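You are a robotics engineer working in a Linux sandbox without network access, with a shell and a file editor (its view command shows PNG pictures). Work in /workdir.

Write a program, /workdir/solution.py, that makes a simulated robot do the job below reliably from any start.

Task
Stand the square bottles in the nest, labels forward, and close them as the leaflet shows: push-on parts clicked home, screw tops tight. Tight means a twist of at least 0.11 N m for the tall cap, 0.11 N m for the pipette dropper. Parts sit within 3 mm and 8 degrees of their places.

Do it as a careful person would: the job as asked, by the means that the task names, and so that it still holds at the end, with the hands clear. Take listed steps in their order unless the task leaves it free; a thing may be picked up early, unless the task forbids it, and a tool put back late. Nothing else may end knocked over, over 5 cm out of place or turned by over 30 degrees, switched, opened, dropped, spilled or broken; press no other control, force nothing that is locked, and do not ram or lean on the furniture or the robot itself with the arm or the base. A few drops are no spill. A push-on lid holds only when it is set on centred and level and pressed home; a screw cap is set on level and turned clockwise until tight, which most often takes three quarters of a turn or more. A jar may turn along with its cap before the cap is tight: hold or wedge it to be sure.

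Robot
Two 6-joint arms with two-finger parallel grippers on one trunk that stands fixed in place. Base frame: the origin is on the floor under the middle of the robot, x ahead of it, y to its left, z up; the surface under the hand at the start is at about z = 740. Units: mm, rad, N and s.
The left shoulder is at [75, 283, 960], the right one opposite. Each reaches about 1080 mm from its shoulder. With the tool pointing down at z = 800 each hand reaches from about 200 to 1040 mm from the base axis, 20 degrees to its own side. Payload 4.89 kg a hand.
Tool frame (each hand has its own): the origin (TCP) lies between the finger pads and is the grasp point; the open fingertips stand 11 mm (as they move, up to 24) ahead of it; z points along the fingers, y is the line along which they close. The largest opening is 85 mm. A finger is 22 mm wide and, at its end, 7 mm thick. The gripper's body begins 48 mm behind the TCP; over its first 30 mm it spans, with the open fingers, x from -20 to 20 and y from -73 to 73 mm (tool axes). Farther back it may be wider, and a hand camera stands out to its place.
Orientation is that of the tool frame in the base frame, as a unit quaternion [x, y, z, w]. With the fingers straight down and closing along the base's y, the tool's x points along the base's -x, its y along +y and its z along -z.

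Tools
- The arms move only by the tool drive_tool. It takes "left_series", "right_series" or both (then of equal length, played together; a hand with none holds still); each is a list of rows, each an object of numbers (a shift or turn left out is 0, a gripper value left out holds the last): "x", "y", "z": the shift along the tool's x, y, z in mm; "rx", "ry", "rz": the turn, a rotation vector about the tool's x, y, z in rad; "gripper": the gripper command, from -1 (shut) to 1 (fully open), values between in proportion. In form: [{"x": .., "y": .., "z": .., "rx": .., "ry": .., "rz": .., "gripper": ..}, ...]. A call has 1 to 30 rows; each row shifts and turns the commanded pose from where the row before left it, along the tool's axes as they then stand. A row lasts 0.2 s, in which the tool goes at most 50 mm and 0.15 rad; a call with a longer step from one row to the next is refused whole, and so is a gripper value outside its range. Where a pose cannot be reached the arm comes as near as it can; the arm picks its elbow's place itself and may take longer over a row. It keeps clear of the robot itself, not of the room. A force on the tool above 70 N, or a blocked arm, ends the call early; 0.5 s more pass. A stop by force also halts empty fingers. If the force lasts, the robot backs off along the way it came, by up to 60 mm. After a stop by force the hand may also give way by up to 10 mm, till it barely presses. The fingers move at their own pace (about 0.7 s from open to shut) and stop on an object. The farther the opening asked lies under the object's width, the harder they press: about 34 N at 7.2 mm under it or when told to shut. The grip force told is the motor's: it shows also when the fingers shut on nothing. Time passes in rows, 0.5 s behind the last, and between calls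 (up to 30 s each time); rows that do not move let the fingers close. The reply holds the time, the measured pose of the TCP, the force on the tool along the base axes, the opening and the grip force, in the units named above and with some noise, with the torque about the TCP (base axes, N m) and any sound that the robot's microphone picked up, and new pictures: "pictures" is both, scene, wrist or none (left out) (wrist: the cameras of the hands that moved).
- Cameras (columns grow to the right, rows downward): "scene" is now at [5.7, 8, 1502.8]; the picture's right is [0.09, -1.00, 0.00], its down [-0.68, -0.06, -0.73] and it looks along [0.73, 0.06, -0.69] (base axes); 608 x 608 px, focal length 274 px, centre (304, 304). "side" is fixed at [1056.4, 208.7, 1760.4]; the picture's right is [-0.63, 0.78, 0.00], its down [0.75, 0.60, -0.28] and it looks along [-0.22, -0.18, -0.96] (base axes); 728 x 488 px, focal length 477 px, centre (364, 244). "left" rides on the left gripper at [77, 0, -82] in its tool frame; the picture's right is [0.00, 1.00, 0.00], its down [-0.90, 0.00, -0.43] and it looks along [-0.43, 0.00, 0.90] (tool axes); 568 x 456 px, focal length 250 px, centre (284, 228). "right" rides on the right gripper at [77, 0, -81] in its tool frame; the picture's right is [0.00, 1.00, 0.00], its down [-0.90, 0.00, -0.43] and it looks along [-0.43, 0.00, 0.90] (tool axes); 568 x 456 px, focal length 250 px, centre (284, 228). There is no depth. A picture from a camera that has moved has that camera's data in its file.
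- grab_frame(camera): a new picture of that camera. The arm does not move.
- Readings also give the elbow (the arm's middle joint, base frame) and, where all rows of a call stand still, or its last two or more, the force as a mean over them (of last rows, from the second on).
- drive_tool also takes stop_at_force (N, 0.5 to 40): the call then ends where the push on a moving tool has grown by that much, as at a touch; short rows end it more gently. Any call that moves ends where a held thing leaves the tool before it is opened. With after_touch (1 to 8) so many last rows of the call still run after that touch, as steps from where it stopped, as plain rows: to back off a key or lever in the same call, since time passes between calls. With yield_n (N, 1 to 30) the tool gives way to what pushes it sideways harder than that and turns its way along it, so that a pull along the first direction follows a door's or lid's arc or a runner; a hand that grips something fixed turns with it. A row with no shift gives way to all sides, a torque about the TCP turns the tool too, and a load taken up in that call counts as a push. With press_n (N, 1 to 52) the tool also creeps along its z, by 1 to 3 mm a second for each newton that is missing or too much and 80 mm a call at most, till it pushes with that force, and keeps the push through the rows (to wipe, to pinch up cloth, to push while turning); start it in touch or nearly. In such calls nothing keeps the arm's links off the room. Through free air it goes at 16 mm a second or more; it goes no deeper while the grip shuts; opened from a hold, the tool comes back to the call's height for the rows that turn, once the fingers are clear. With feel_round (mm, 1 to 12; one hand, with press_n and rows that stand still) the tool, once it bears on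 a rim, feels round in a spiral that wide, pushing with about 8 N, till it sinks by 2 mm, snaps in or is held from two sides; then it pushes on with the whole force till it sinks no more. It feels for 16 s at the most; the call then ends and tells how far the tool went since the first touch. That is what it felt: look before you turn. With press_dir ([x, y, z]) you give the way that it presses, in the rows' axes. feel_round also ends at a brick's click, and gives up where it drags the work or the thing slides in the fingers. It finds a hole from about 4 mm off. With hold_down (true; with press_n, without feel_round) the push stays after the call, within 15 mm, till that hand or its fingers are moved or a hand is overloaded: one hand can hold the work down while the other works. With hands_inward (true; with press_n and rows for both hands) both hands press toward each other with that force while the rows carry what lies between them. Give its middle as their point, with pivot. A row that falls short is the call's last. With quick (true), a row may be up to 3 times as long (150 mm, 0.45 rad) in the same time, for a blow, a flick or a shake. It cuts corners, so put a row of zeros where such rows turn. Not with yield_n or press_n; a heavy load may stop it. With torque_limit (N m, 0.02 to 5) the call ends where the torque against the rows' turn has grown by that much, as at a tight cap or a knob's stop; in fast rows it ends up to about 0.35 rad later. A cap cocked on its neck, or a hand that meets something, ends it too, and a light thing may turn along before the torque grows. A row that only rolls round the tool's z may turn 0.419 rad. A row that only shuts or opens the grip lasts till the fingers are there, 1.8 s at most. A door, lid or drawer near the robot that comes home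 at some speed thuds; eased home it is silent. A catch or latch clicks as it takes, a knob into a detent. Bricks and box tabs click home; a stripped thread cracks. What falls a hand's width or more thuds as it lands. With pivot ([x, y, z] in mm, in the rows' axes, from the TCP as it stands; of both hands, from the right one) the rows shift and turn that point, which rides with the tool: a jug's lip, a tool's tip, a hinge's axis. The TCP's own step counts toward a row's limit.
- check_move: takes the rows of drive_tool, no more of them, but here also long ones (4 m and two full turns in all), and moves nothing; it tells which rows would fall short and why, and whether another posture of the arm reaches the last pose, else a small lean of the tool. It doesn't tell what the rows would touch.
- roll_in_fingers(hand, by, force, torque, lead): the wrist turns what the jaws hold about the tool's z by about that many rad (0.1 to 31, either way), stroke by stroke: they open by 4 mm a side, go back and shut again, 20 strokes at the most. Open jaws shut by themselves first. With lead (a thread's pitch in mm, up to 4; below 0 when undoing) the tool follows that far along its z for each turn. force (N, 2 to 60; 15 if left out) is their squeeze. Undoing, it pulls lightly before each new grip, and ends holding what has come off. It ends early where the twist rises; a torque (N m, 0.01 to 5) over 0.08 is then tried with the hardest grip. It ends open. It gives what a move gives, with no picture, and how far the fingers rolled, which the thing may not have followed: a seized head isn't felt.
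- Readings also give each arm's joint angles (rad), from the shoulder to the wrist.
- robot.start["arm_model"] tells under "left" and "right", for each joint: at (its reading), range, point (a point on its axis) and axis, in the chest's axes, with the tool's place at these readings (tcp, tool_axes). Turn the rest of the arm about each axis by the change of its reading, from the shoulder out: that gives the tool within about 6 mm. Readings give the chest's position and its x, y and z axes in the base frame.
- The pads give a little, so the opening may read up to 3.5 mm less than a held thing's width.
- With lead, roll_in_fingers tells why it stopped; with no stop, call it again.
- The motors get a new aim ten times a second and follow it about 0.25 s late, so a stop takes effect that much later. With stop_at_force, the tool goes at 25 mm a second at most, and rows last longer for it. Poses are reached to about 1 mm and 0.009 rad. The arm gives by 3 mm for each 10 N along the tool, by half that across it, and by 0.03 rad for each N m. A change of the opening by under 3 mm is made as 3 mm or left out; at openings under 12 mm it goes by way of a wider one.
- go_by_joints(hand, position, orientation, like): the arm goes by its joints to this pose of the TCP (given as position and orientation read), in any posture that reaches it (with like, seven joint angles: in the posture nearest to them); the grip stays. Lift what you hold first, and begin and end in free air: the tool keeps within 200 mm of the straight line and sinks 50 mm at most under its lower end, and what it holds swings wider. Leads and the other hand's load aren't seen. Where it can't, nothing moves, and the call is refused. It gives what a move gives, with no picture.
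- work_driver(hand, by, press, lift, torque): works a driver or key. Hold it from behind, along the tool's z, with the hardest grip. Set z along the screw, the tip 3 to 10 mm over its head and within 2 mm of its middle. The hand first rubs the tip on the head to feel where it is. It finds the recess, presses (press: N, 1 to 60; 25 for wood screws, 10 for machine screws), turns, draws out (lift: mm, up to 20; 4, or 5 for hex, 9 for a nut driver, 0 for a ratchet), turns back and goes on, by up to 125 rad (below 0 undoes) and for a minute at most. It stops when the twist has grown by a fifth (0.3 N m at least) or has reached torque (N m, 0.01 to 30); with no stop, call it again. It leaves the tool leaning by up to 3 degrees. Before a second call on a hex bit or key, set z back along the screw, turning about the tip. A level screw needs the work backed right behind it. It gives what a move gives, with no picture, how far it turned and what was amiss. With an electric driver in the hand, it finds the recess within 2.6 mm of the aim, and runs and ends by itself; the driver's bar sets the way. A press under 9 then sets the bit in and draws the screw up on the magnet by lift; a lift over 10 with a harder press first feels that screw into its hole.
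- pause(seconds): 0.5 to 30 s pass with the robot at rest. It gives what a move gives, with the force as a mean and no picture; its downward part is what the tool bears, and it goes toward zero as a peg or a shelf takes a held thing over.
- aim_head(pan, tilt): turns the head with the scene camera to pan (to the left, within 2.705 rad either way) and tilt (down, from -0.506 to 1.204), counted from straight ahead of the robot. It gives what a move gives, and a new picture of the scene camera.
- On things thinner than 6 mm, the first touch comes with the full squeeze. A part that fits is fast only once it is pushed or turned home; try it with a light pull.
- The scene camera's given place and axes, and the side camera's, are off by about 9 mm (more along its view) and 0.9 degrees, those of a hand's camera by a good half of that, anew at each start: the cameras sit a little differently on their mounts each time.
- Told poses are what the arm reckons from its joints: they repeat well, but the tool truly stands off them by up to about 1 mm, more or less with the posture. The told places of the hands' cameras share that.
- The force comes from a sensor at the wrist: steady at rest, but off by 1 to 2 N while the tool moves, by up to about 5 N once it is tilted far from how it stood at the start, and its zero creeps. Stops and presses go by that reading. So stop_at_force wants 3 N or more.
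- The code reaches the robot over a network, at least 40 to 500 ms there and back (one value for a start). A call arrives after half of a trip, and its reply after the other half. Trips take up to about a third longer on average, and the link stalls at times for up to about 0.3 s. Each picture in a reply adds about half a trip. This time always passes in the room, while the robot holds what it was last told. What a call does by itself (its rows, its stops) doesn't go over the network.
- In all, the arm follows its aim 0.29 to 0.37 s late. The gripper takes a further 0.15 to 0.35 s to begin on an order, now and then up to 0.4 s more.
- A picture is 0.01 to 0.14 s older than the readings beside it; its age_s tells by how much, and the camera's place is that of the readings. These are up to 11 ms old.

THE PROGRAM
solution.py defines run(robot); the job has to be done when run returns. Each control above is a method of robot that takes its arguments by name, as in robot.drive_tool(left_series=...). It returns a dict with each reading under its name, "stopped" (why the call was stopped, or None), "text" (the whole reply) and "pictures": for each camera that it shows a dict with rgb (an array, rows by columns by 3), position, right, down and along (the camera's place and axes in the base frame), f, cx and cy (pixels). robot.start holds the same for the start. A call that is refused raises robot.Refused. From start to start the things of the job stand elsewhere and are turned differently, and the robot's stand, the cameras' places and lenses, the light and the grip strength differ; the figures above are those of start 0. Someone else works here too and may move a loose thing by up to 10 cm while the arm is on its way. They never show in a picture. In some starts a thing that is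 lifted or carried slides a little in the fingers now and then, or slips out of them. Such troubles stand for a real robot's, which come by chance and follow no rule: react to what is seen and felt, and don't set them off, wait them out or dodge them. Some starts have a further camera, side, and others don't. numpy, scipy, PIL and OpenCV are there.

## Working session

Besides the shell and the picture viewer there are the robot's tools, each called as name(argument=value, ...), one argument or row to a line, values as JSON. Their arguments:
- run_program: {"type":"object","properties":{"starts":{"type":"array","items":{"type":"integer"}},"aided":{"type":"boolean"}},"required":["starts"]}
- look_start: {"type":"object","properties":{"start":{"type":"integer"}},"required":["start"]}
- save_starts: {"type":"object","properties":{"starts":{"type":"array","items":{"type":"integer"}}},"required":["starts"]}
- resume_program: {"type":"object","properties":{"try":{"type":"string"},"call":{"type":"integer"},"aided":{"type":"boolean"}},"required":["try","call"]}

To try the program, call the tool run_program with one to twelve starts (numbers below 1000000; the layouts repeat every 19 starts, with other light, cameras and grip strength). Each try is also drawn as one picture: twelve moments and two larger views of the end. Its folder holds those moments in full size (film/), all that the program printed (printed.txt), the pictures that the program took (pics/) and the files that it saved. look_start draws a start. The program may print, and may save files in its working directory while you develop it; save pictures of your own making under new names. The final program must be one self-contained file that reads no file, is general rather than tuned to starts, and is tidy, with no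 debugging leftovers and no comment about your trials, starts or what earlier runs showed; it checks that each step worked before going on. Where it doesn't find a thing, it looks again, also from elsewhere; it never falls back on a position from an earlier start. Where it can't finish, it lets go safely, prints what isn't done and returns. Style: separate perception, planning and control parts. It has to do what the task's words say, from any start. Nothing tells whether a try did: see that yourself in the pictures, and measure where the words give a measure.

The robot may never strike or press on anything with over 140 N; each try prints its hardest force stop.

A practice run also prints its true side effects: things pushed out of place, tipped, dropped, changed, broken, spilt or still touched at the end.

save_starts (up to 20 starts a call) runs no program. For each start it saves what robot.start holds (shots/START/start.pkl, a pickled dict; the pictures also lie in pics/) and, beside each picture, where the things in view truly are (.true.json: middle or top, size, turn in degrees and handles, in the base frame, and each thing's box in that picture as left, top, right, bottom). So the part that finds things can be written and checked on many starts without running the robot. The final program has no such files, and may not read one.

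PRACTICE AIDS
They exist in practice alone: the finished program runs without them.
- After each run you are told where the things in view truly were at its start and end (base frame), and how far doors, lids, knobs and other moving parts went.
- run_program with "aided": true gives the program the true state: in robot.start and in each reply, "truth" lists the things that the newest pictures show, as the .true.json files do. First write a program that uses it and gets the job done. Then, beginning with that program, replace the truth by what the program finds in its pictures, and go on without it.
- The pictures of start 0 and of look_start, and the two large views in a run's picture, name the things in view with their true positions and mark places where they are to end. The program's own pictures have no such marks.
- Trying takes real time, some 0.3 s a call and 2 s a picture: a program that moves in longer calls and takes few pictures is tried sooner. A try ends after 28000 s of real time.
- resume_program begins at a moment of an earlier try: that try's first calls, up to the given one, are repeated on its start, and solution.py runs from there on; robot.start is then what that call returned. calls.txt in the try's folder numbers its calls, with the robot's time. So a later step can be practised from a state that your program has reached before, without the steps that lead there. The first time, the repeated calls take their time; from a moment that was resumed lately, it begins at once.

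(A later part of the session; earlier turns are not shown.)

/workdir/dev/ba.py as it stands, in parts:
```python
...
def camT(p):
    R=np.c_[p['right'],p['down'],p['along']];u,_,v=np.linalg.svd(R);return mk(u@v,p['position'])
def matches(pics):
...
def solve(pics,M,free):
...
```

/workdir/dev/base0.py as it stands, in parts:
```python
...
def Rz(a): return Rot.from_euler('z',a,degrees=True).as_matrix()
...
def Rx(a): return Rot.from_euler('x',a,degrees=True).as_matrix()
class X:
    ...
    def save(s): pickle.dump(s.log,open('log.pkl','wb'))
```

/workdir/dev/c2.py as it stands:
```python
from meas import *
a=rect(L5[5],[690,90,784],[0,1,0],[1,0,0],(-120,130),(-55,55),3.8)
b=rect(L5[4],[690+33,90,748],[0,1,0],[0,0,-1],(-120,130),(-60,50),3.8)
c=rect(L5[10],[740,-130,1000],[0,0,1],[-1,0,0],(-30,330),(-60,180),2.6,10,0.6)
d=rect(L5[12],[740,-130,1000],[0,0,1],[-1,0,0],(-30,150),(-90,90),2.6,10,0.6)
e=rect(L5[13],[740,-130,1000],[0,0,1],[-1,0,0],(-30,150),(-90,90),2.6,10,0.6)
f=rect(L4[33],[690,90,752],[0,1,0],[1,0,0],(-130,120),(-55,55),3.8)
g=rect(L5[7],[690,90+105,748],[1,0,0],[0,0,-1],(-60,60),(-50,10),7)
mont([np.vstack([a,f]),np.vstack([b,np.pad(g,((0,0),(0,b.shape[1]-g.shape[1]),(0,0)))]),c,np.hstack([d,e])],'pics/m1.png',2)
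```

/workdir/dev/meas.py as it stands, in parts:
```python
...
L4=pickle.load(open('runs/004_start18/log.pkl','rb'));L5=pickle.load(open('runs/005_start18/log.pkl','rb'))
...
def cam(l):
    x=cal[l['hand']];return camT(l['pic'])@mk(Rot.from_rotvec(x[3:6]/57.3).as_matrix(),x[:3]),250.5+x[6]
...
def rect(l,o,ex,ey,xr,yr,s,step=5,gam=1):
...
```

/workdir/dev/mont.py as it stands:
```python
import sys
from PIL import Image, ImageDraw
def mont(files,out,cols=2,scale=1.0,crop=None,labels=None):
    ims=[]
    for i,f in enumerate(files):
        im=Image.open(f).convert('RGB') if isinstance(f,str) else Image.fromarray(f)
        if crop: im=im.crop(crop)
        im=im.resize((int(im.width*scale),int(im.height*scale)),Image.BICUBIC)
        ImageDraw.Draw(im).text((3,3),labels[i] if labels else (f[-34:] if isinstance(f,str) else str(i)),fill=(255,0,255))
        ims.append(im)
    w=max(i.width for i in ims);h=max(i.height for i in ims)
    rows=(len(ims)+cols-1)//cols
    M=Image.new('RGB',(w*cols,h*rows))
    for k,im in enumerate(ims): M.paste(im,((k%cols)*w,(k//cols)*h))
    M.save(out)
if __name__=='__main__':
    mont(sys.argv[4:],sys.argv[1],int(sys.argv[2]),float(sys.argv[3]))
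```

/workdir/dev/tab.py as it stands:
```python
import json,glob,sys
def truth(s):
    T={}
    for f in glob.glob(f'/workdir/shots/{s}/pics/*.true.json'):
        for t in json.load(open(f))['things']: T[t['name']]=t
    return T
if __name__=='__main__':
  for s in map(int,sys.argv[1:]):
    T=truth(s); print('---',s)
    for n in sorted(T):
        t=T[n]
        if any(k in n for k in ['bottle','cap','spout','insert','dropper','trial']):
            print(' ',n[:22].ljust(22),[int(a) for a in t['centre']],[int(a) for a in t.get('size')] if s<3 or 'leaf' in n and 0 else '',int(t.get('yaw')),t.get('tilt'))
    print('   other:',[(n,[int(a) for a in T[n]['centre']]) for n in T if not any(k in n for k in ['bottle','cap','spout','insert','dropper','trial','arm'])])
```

View /workdir/pics/m1.png

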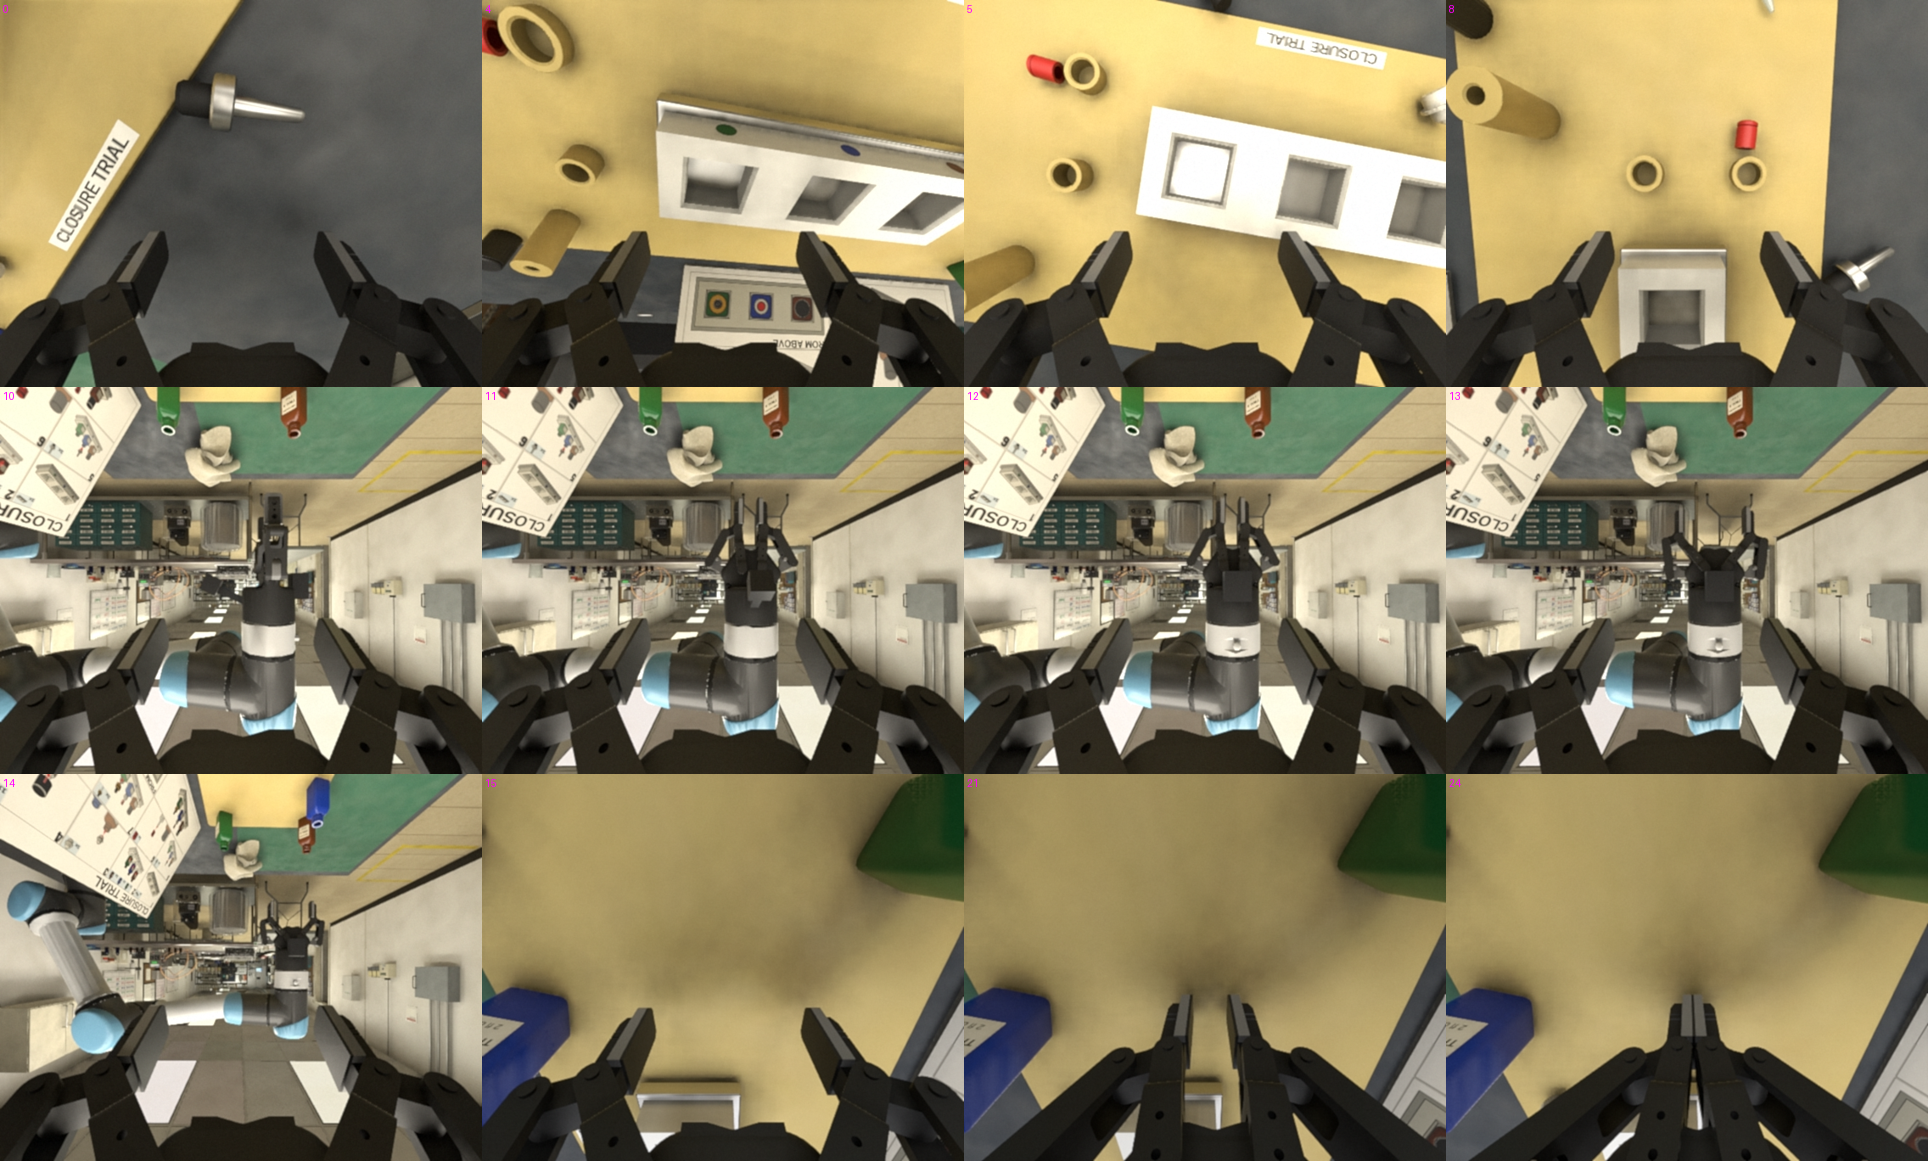

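```bash
cd /workdir; rm -f pics/m1.png; python3 dev/c2.py
```

```text
left [-1.24   1.344 -5.874  0.161  0.382 -0.145 -0.256] [0.041 0.037 0.126 0.012 0.011 0.014 0.206] 18.37977012152406 1225 4901
right [-2.643 -0.291 -4.321  0.026 -0.197  0.155 -1.351] [0.05  0.067 0.109 0.015 0.012 0.011 0.14 ] 2.5229607244722008 1906 4669
```

View /workdir/pics/m1.png

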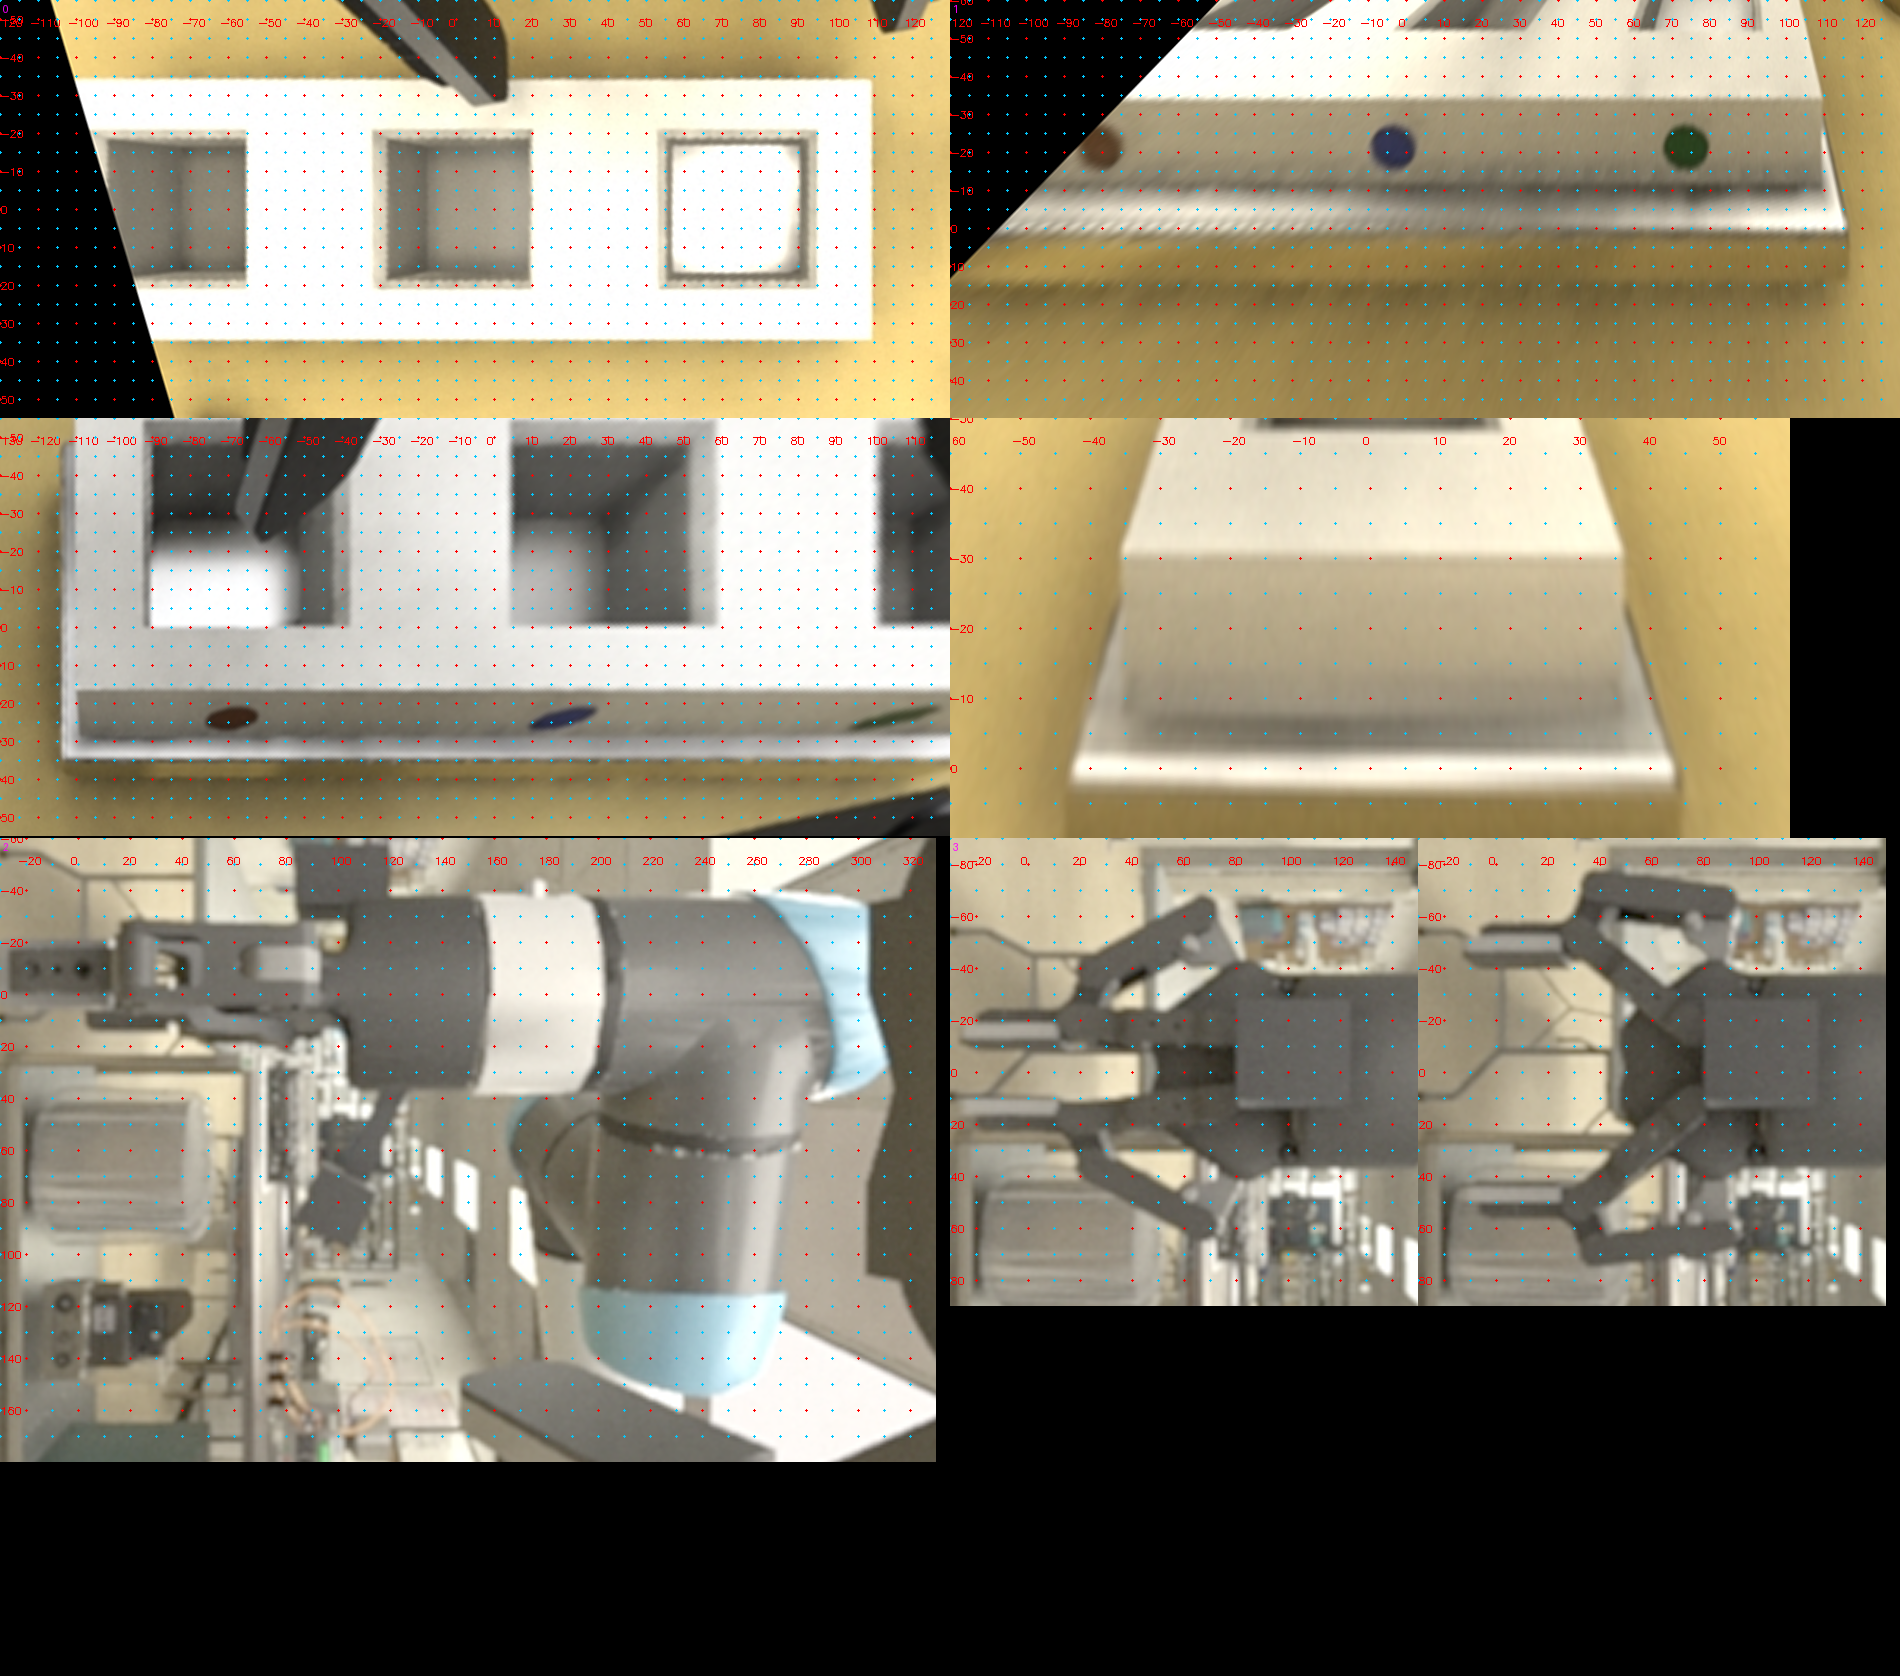

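```bash
cd /workdir; rm -f pics/m1.png; cat > dev/c2.py <<'E'
from meas import *
def tr(l,n):
    for t in l['reply']['truth']:
        if n in t['name']: return t
def side(l,c,ax,xr,yr,s,gam=0.7):
    T,f=cam(l);ax=np.array(ax,float);c=np.array(c,float);ey=np.cross(c-T[:3,3],ax);ey/=np.linalg.norm(ey)
    print('cam along',(T[:3,3]-c)@ax,'dist',np.linalg.norm(np.cross(c-T[:3,3],ax)))
    return rect(l,c,ax,ey,xr,yr,s,5,gam)
def hz(a): return [np.cos(np.radians(a)),np.sin(np.radians(a)),0]
ims=[]
for l,n,xr,s in[(L4[33],'insert',25,12),(L4[15],'dust',25,12),(L5[0],'spout',36,8.3),(L4[17],'dropper',52,11.5)]:
    t=tr(l,n);print(t)
    ims.append(side(l,t['centre'],hz(t['yaw']-90),(-xr,xr),(-17,17),s))
b=side(L4[42],[577,-189,748],[0,0,1],(-5,95),(-25,25),12,0.5)
t=side(L4[21],[545,372,748],[0,0,1],(-10,45),(-20,20),10,0.5)
M=np.zeros((1420,1800,3),np.uint8)
def put(im,x,y): M[y:y+im.shape[0],x:x+im.shape[1]]=im
put(ims[0],0,0);put(ims[1],600,0);put(ims[2],1200,0);put(ims[3],0,410);put(t,1200,410);put(b,0,815)
put(rect(L5[8],[690,90,760],[0,1,0],[1,0,0],(150,210),(-40,75),5),1200,815)
from PIL import Image;Image.fromarray(M).save('pics/m1.png')
E
python3 dev/c2.py
```

```text
{'name': 'drip insert', 'centre': [770.0, -4.0, 759.0], 'size': [21.0, 21.0, 26.0], 'yaw': -49.0, 'tilt': 90, 'foot_top_z': [746.0, 771.0]}
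cam along -0.9668403036851819 dist 132.88937702251584
{'name': 'dust cap', 'centre': [746.0, 287.0, 755.0], 'size': [15.0, 15.0, 19.0], 'yaw': -10.0, 'tilt': 88, 'foot_top_z': [745.0, 765.0]}
cam along 13.572844351041589 dist 78.71529254113452
{'name': 'pour spout', 'centre': [837.0, 184.0, 752.0], 'size': [25.0, 25.0, 60.0], 'yaw': -50.0, 'tilt': 93, 'foot_top_z': [735.0, 770.0]}
cam along 1.2317011475294652 dist 109.34973454671965
{'name': 'pipette dropper', 'centre': [769.0, 463.0, 754.0], 'size': [29.0, 29.0, 95.0], 'yaw': -168.0, 'tilt': 90, 'foot_top_z': [736.0, 772.0]}
cam along -49.518641159263446 dist 103.27578509260509
cam along 73.52578337881312 dist 152.56266610754736
cam along 115.00850656850446 dist 78.2787884107766
```

View /workdir/pics/m1.png

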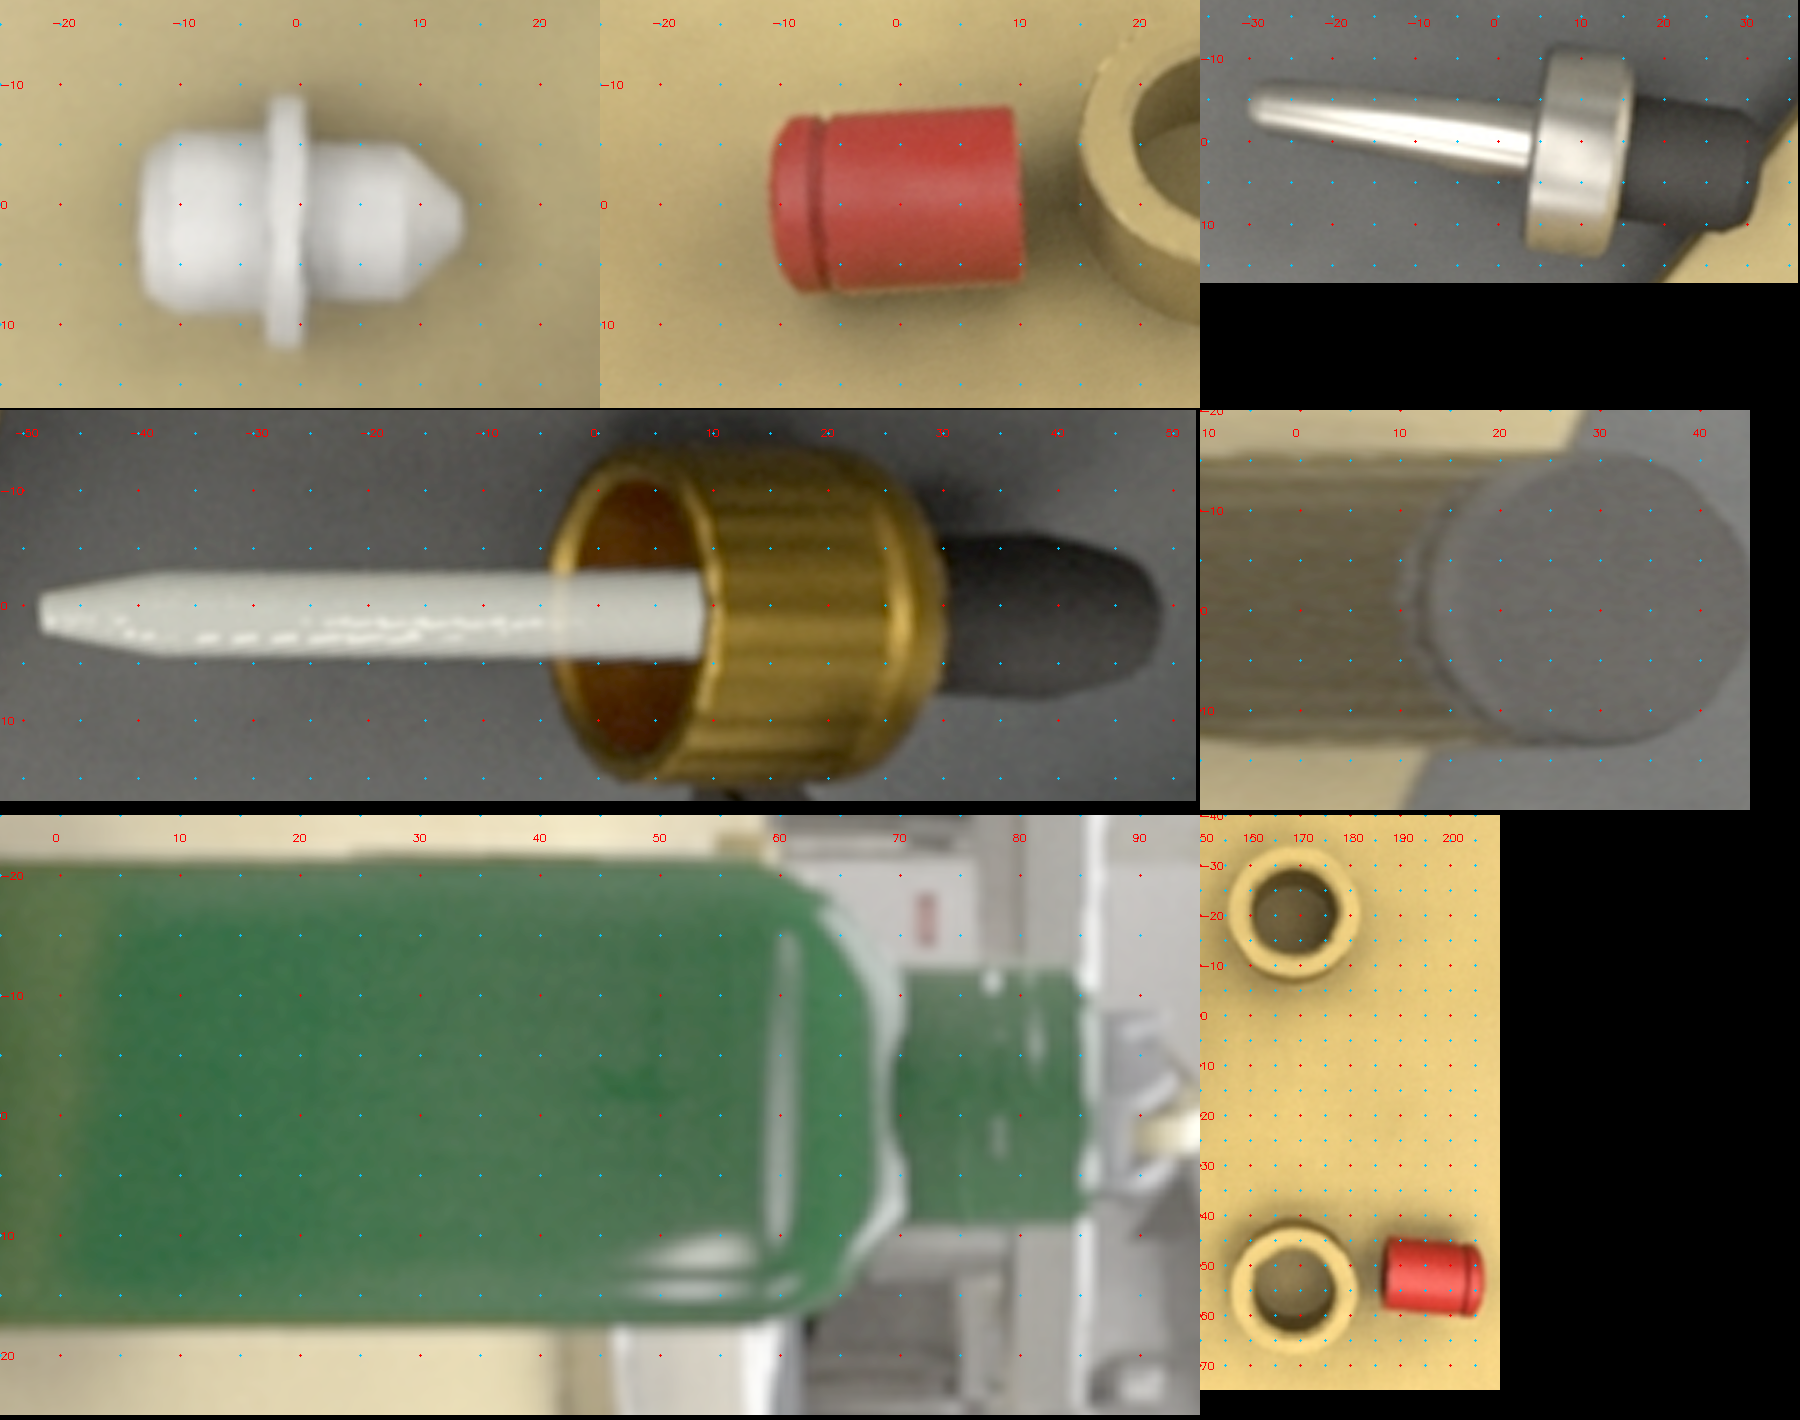

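```bash
cd /workdir; rm -f pics/m1.png; cat > dev/c2.py <<'E'
from meas import *
for h in ('left','right'):
    ls=[l for l in L4+L5[:10] if l['hand']==h and l['tag']!='spout' and l['tag']!='dropper'];pics=[l['pic'] for l in ls];M=matches(pics)
    print(h,'cam ',*solve(pics,M,list(range(7))))
    p2=[]
    for l in ls:
        p=dict(l['pic']);C=camT(p);Rt=C[:3,:3]@(Rz(90)@Rx(-25.5)).T
        p['position']=np.array(l['last'][h+'_position'])+Rt@[77,0,-81.3];p2.append(p)
    print(h,'tool',*solve(p2,M,list(range(7))))
def pj(p,P):
    T=camT(p);Q=(np.array(P,float)-T[:3,3])@T[:3,:3];return Q[:,:2]/Q[:,2:]*p['f']+[p['cx']-.5,p['cy']-.5]
from tab import truth
ims=[]
for s,c in[(3,'right'),(9,'scene'),(0,'left'),(11,'side'),(7,'side'),(1,'scene')]:
    p=pickle.load(open(f'shots/{s}/start.pkl','rb'))['pictures'][c];T=truth(s);im=p['rgb'].copy()
    b=np.array(T.get('closure trial board',{'centre':[770,-110,0]})['centre']);b[2]=740
    lf=T['closure trial leaflet'];R=Rz(lf['yaw']-90);o=np.array([*lf['centre'][:2],740])
    polys=[np.array(q)@R.T+o for q in ([[96.5,-210,0],[96.5,210,0],[0,210,265],[0,-210,265]],[[96.5,-210,0],[96.5,210,0],[-96.5,210,0],[-96.5,-210,0]],[[-90,140,0],[20,140,200],[90,140,0]])]
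    polys+=[b+np.array(q) for q in([[-380,-690,0],[-380,450,0],[420,450,0],[420,-690,0]],[[-380,470,160],[420,470,160],[420,700,160],[-380,700,160]],[[-120,-650,0],[-120,-380,0],[30,-380,0],[30,-650,0]])]
    for q in polys: cv2.polylines(im,[np.int32(pj(p,q)*16)],True,(255,0,0),1,cv2.LINE_AA,4)
    ims.append(im[-488:,:608])
ims.append(rect(L5[9],[670,90,800],[0,1,0],[1,0,0],(180,250),(-110,-60),8))
ims.append(rect(L4[13],[670,90,765],[0,1,0],[1,0,0],(140,210),(-25,25),8))
ims.append(rect(L4[13],[670,90,760],[0,1,0],[1,0,0],(140,210),(50,100),8))
mont(ims,'pics/m1.png',3)
E
python3 dev/c2.py
```

```text
left cam  [ 0.259 -0.694 -4.521 -0.339  0.044 -0.128 -1.311] [0.019 0.034 0.224 0.015 0.008 0.028 0.336] 12.942718236503786 889 3827
left tool [-1.105  1.304 -5.028  0.184  0.357 -0.104 -0.927] [0.028 0.022 0.192 0.011 0.009 0.023 0.254] 13.593567222373721 1007 3827
right cam  [-2.735 -0.382 -4.844 -0.004 -0.183  0.197 -0.753] [0.059 0.097 0.205 0.023 0.014 0.017 0.264] 13.040146494648946 1013 3195
right tool [-2.71  -0.221 -4.292  0.004 -0.16   0.166 -1.31 ] [0.051 0.088 0.223 0.022 0.012 0.018 0.285] 12.900077661615544 1017 3195
```

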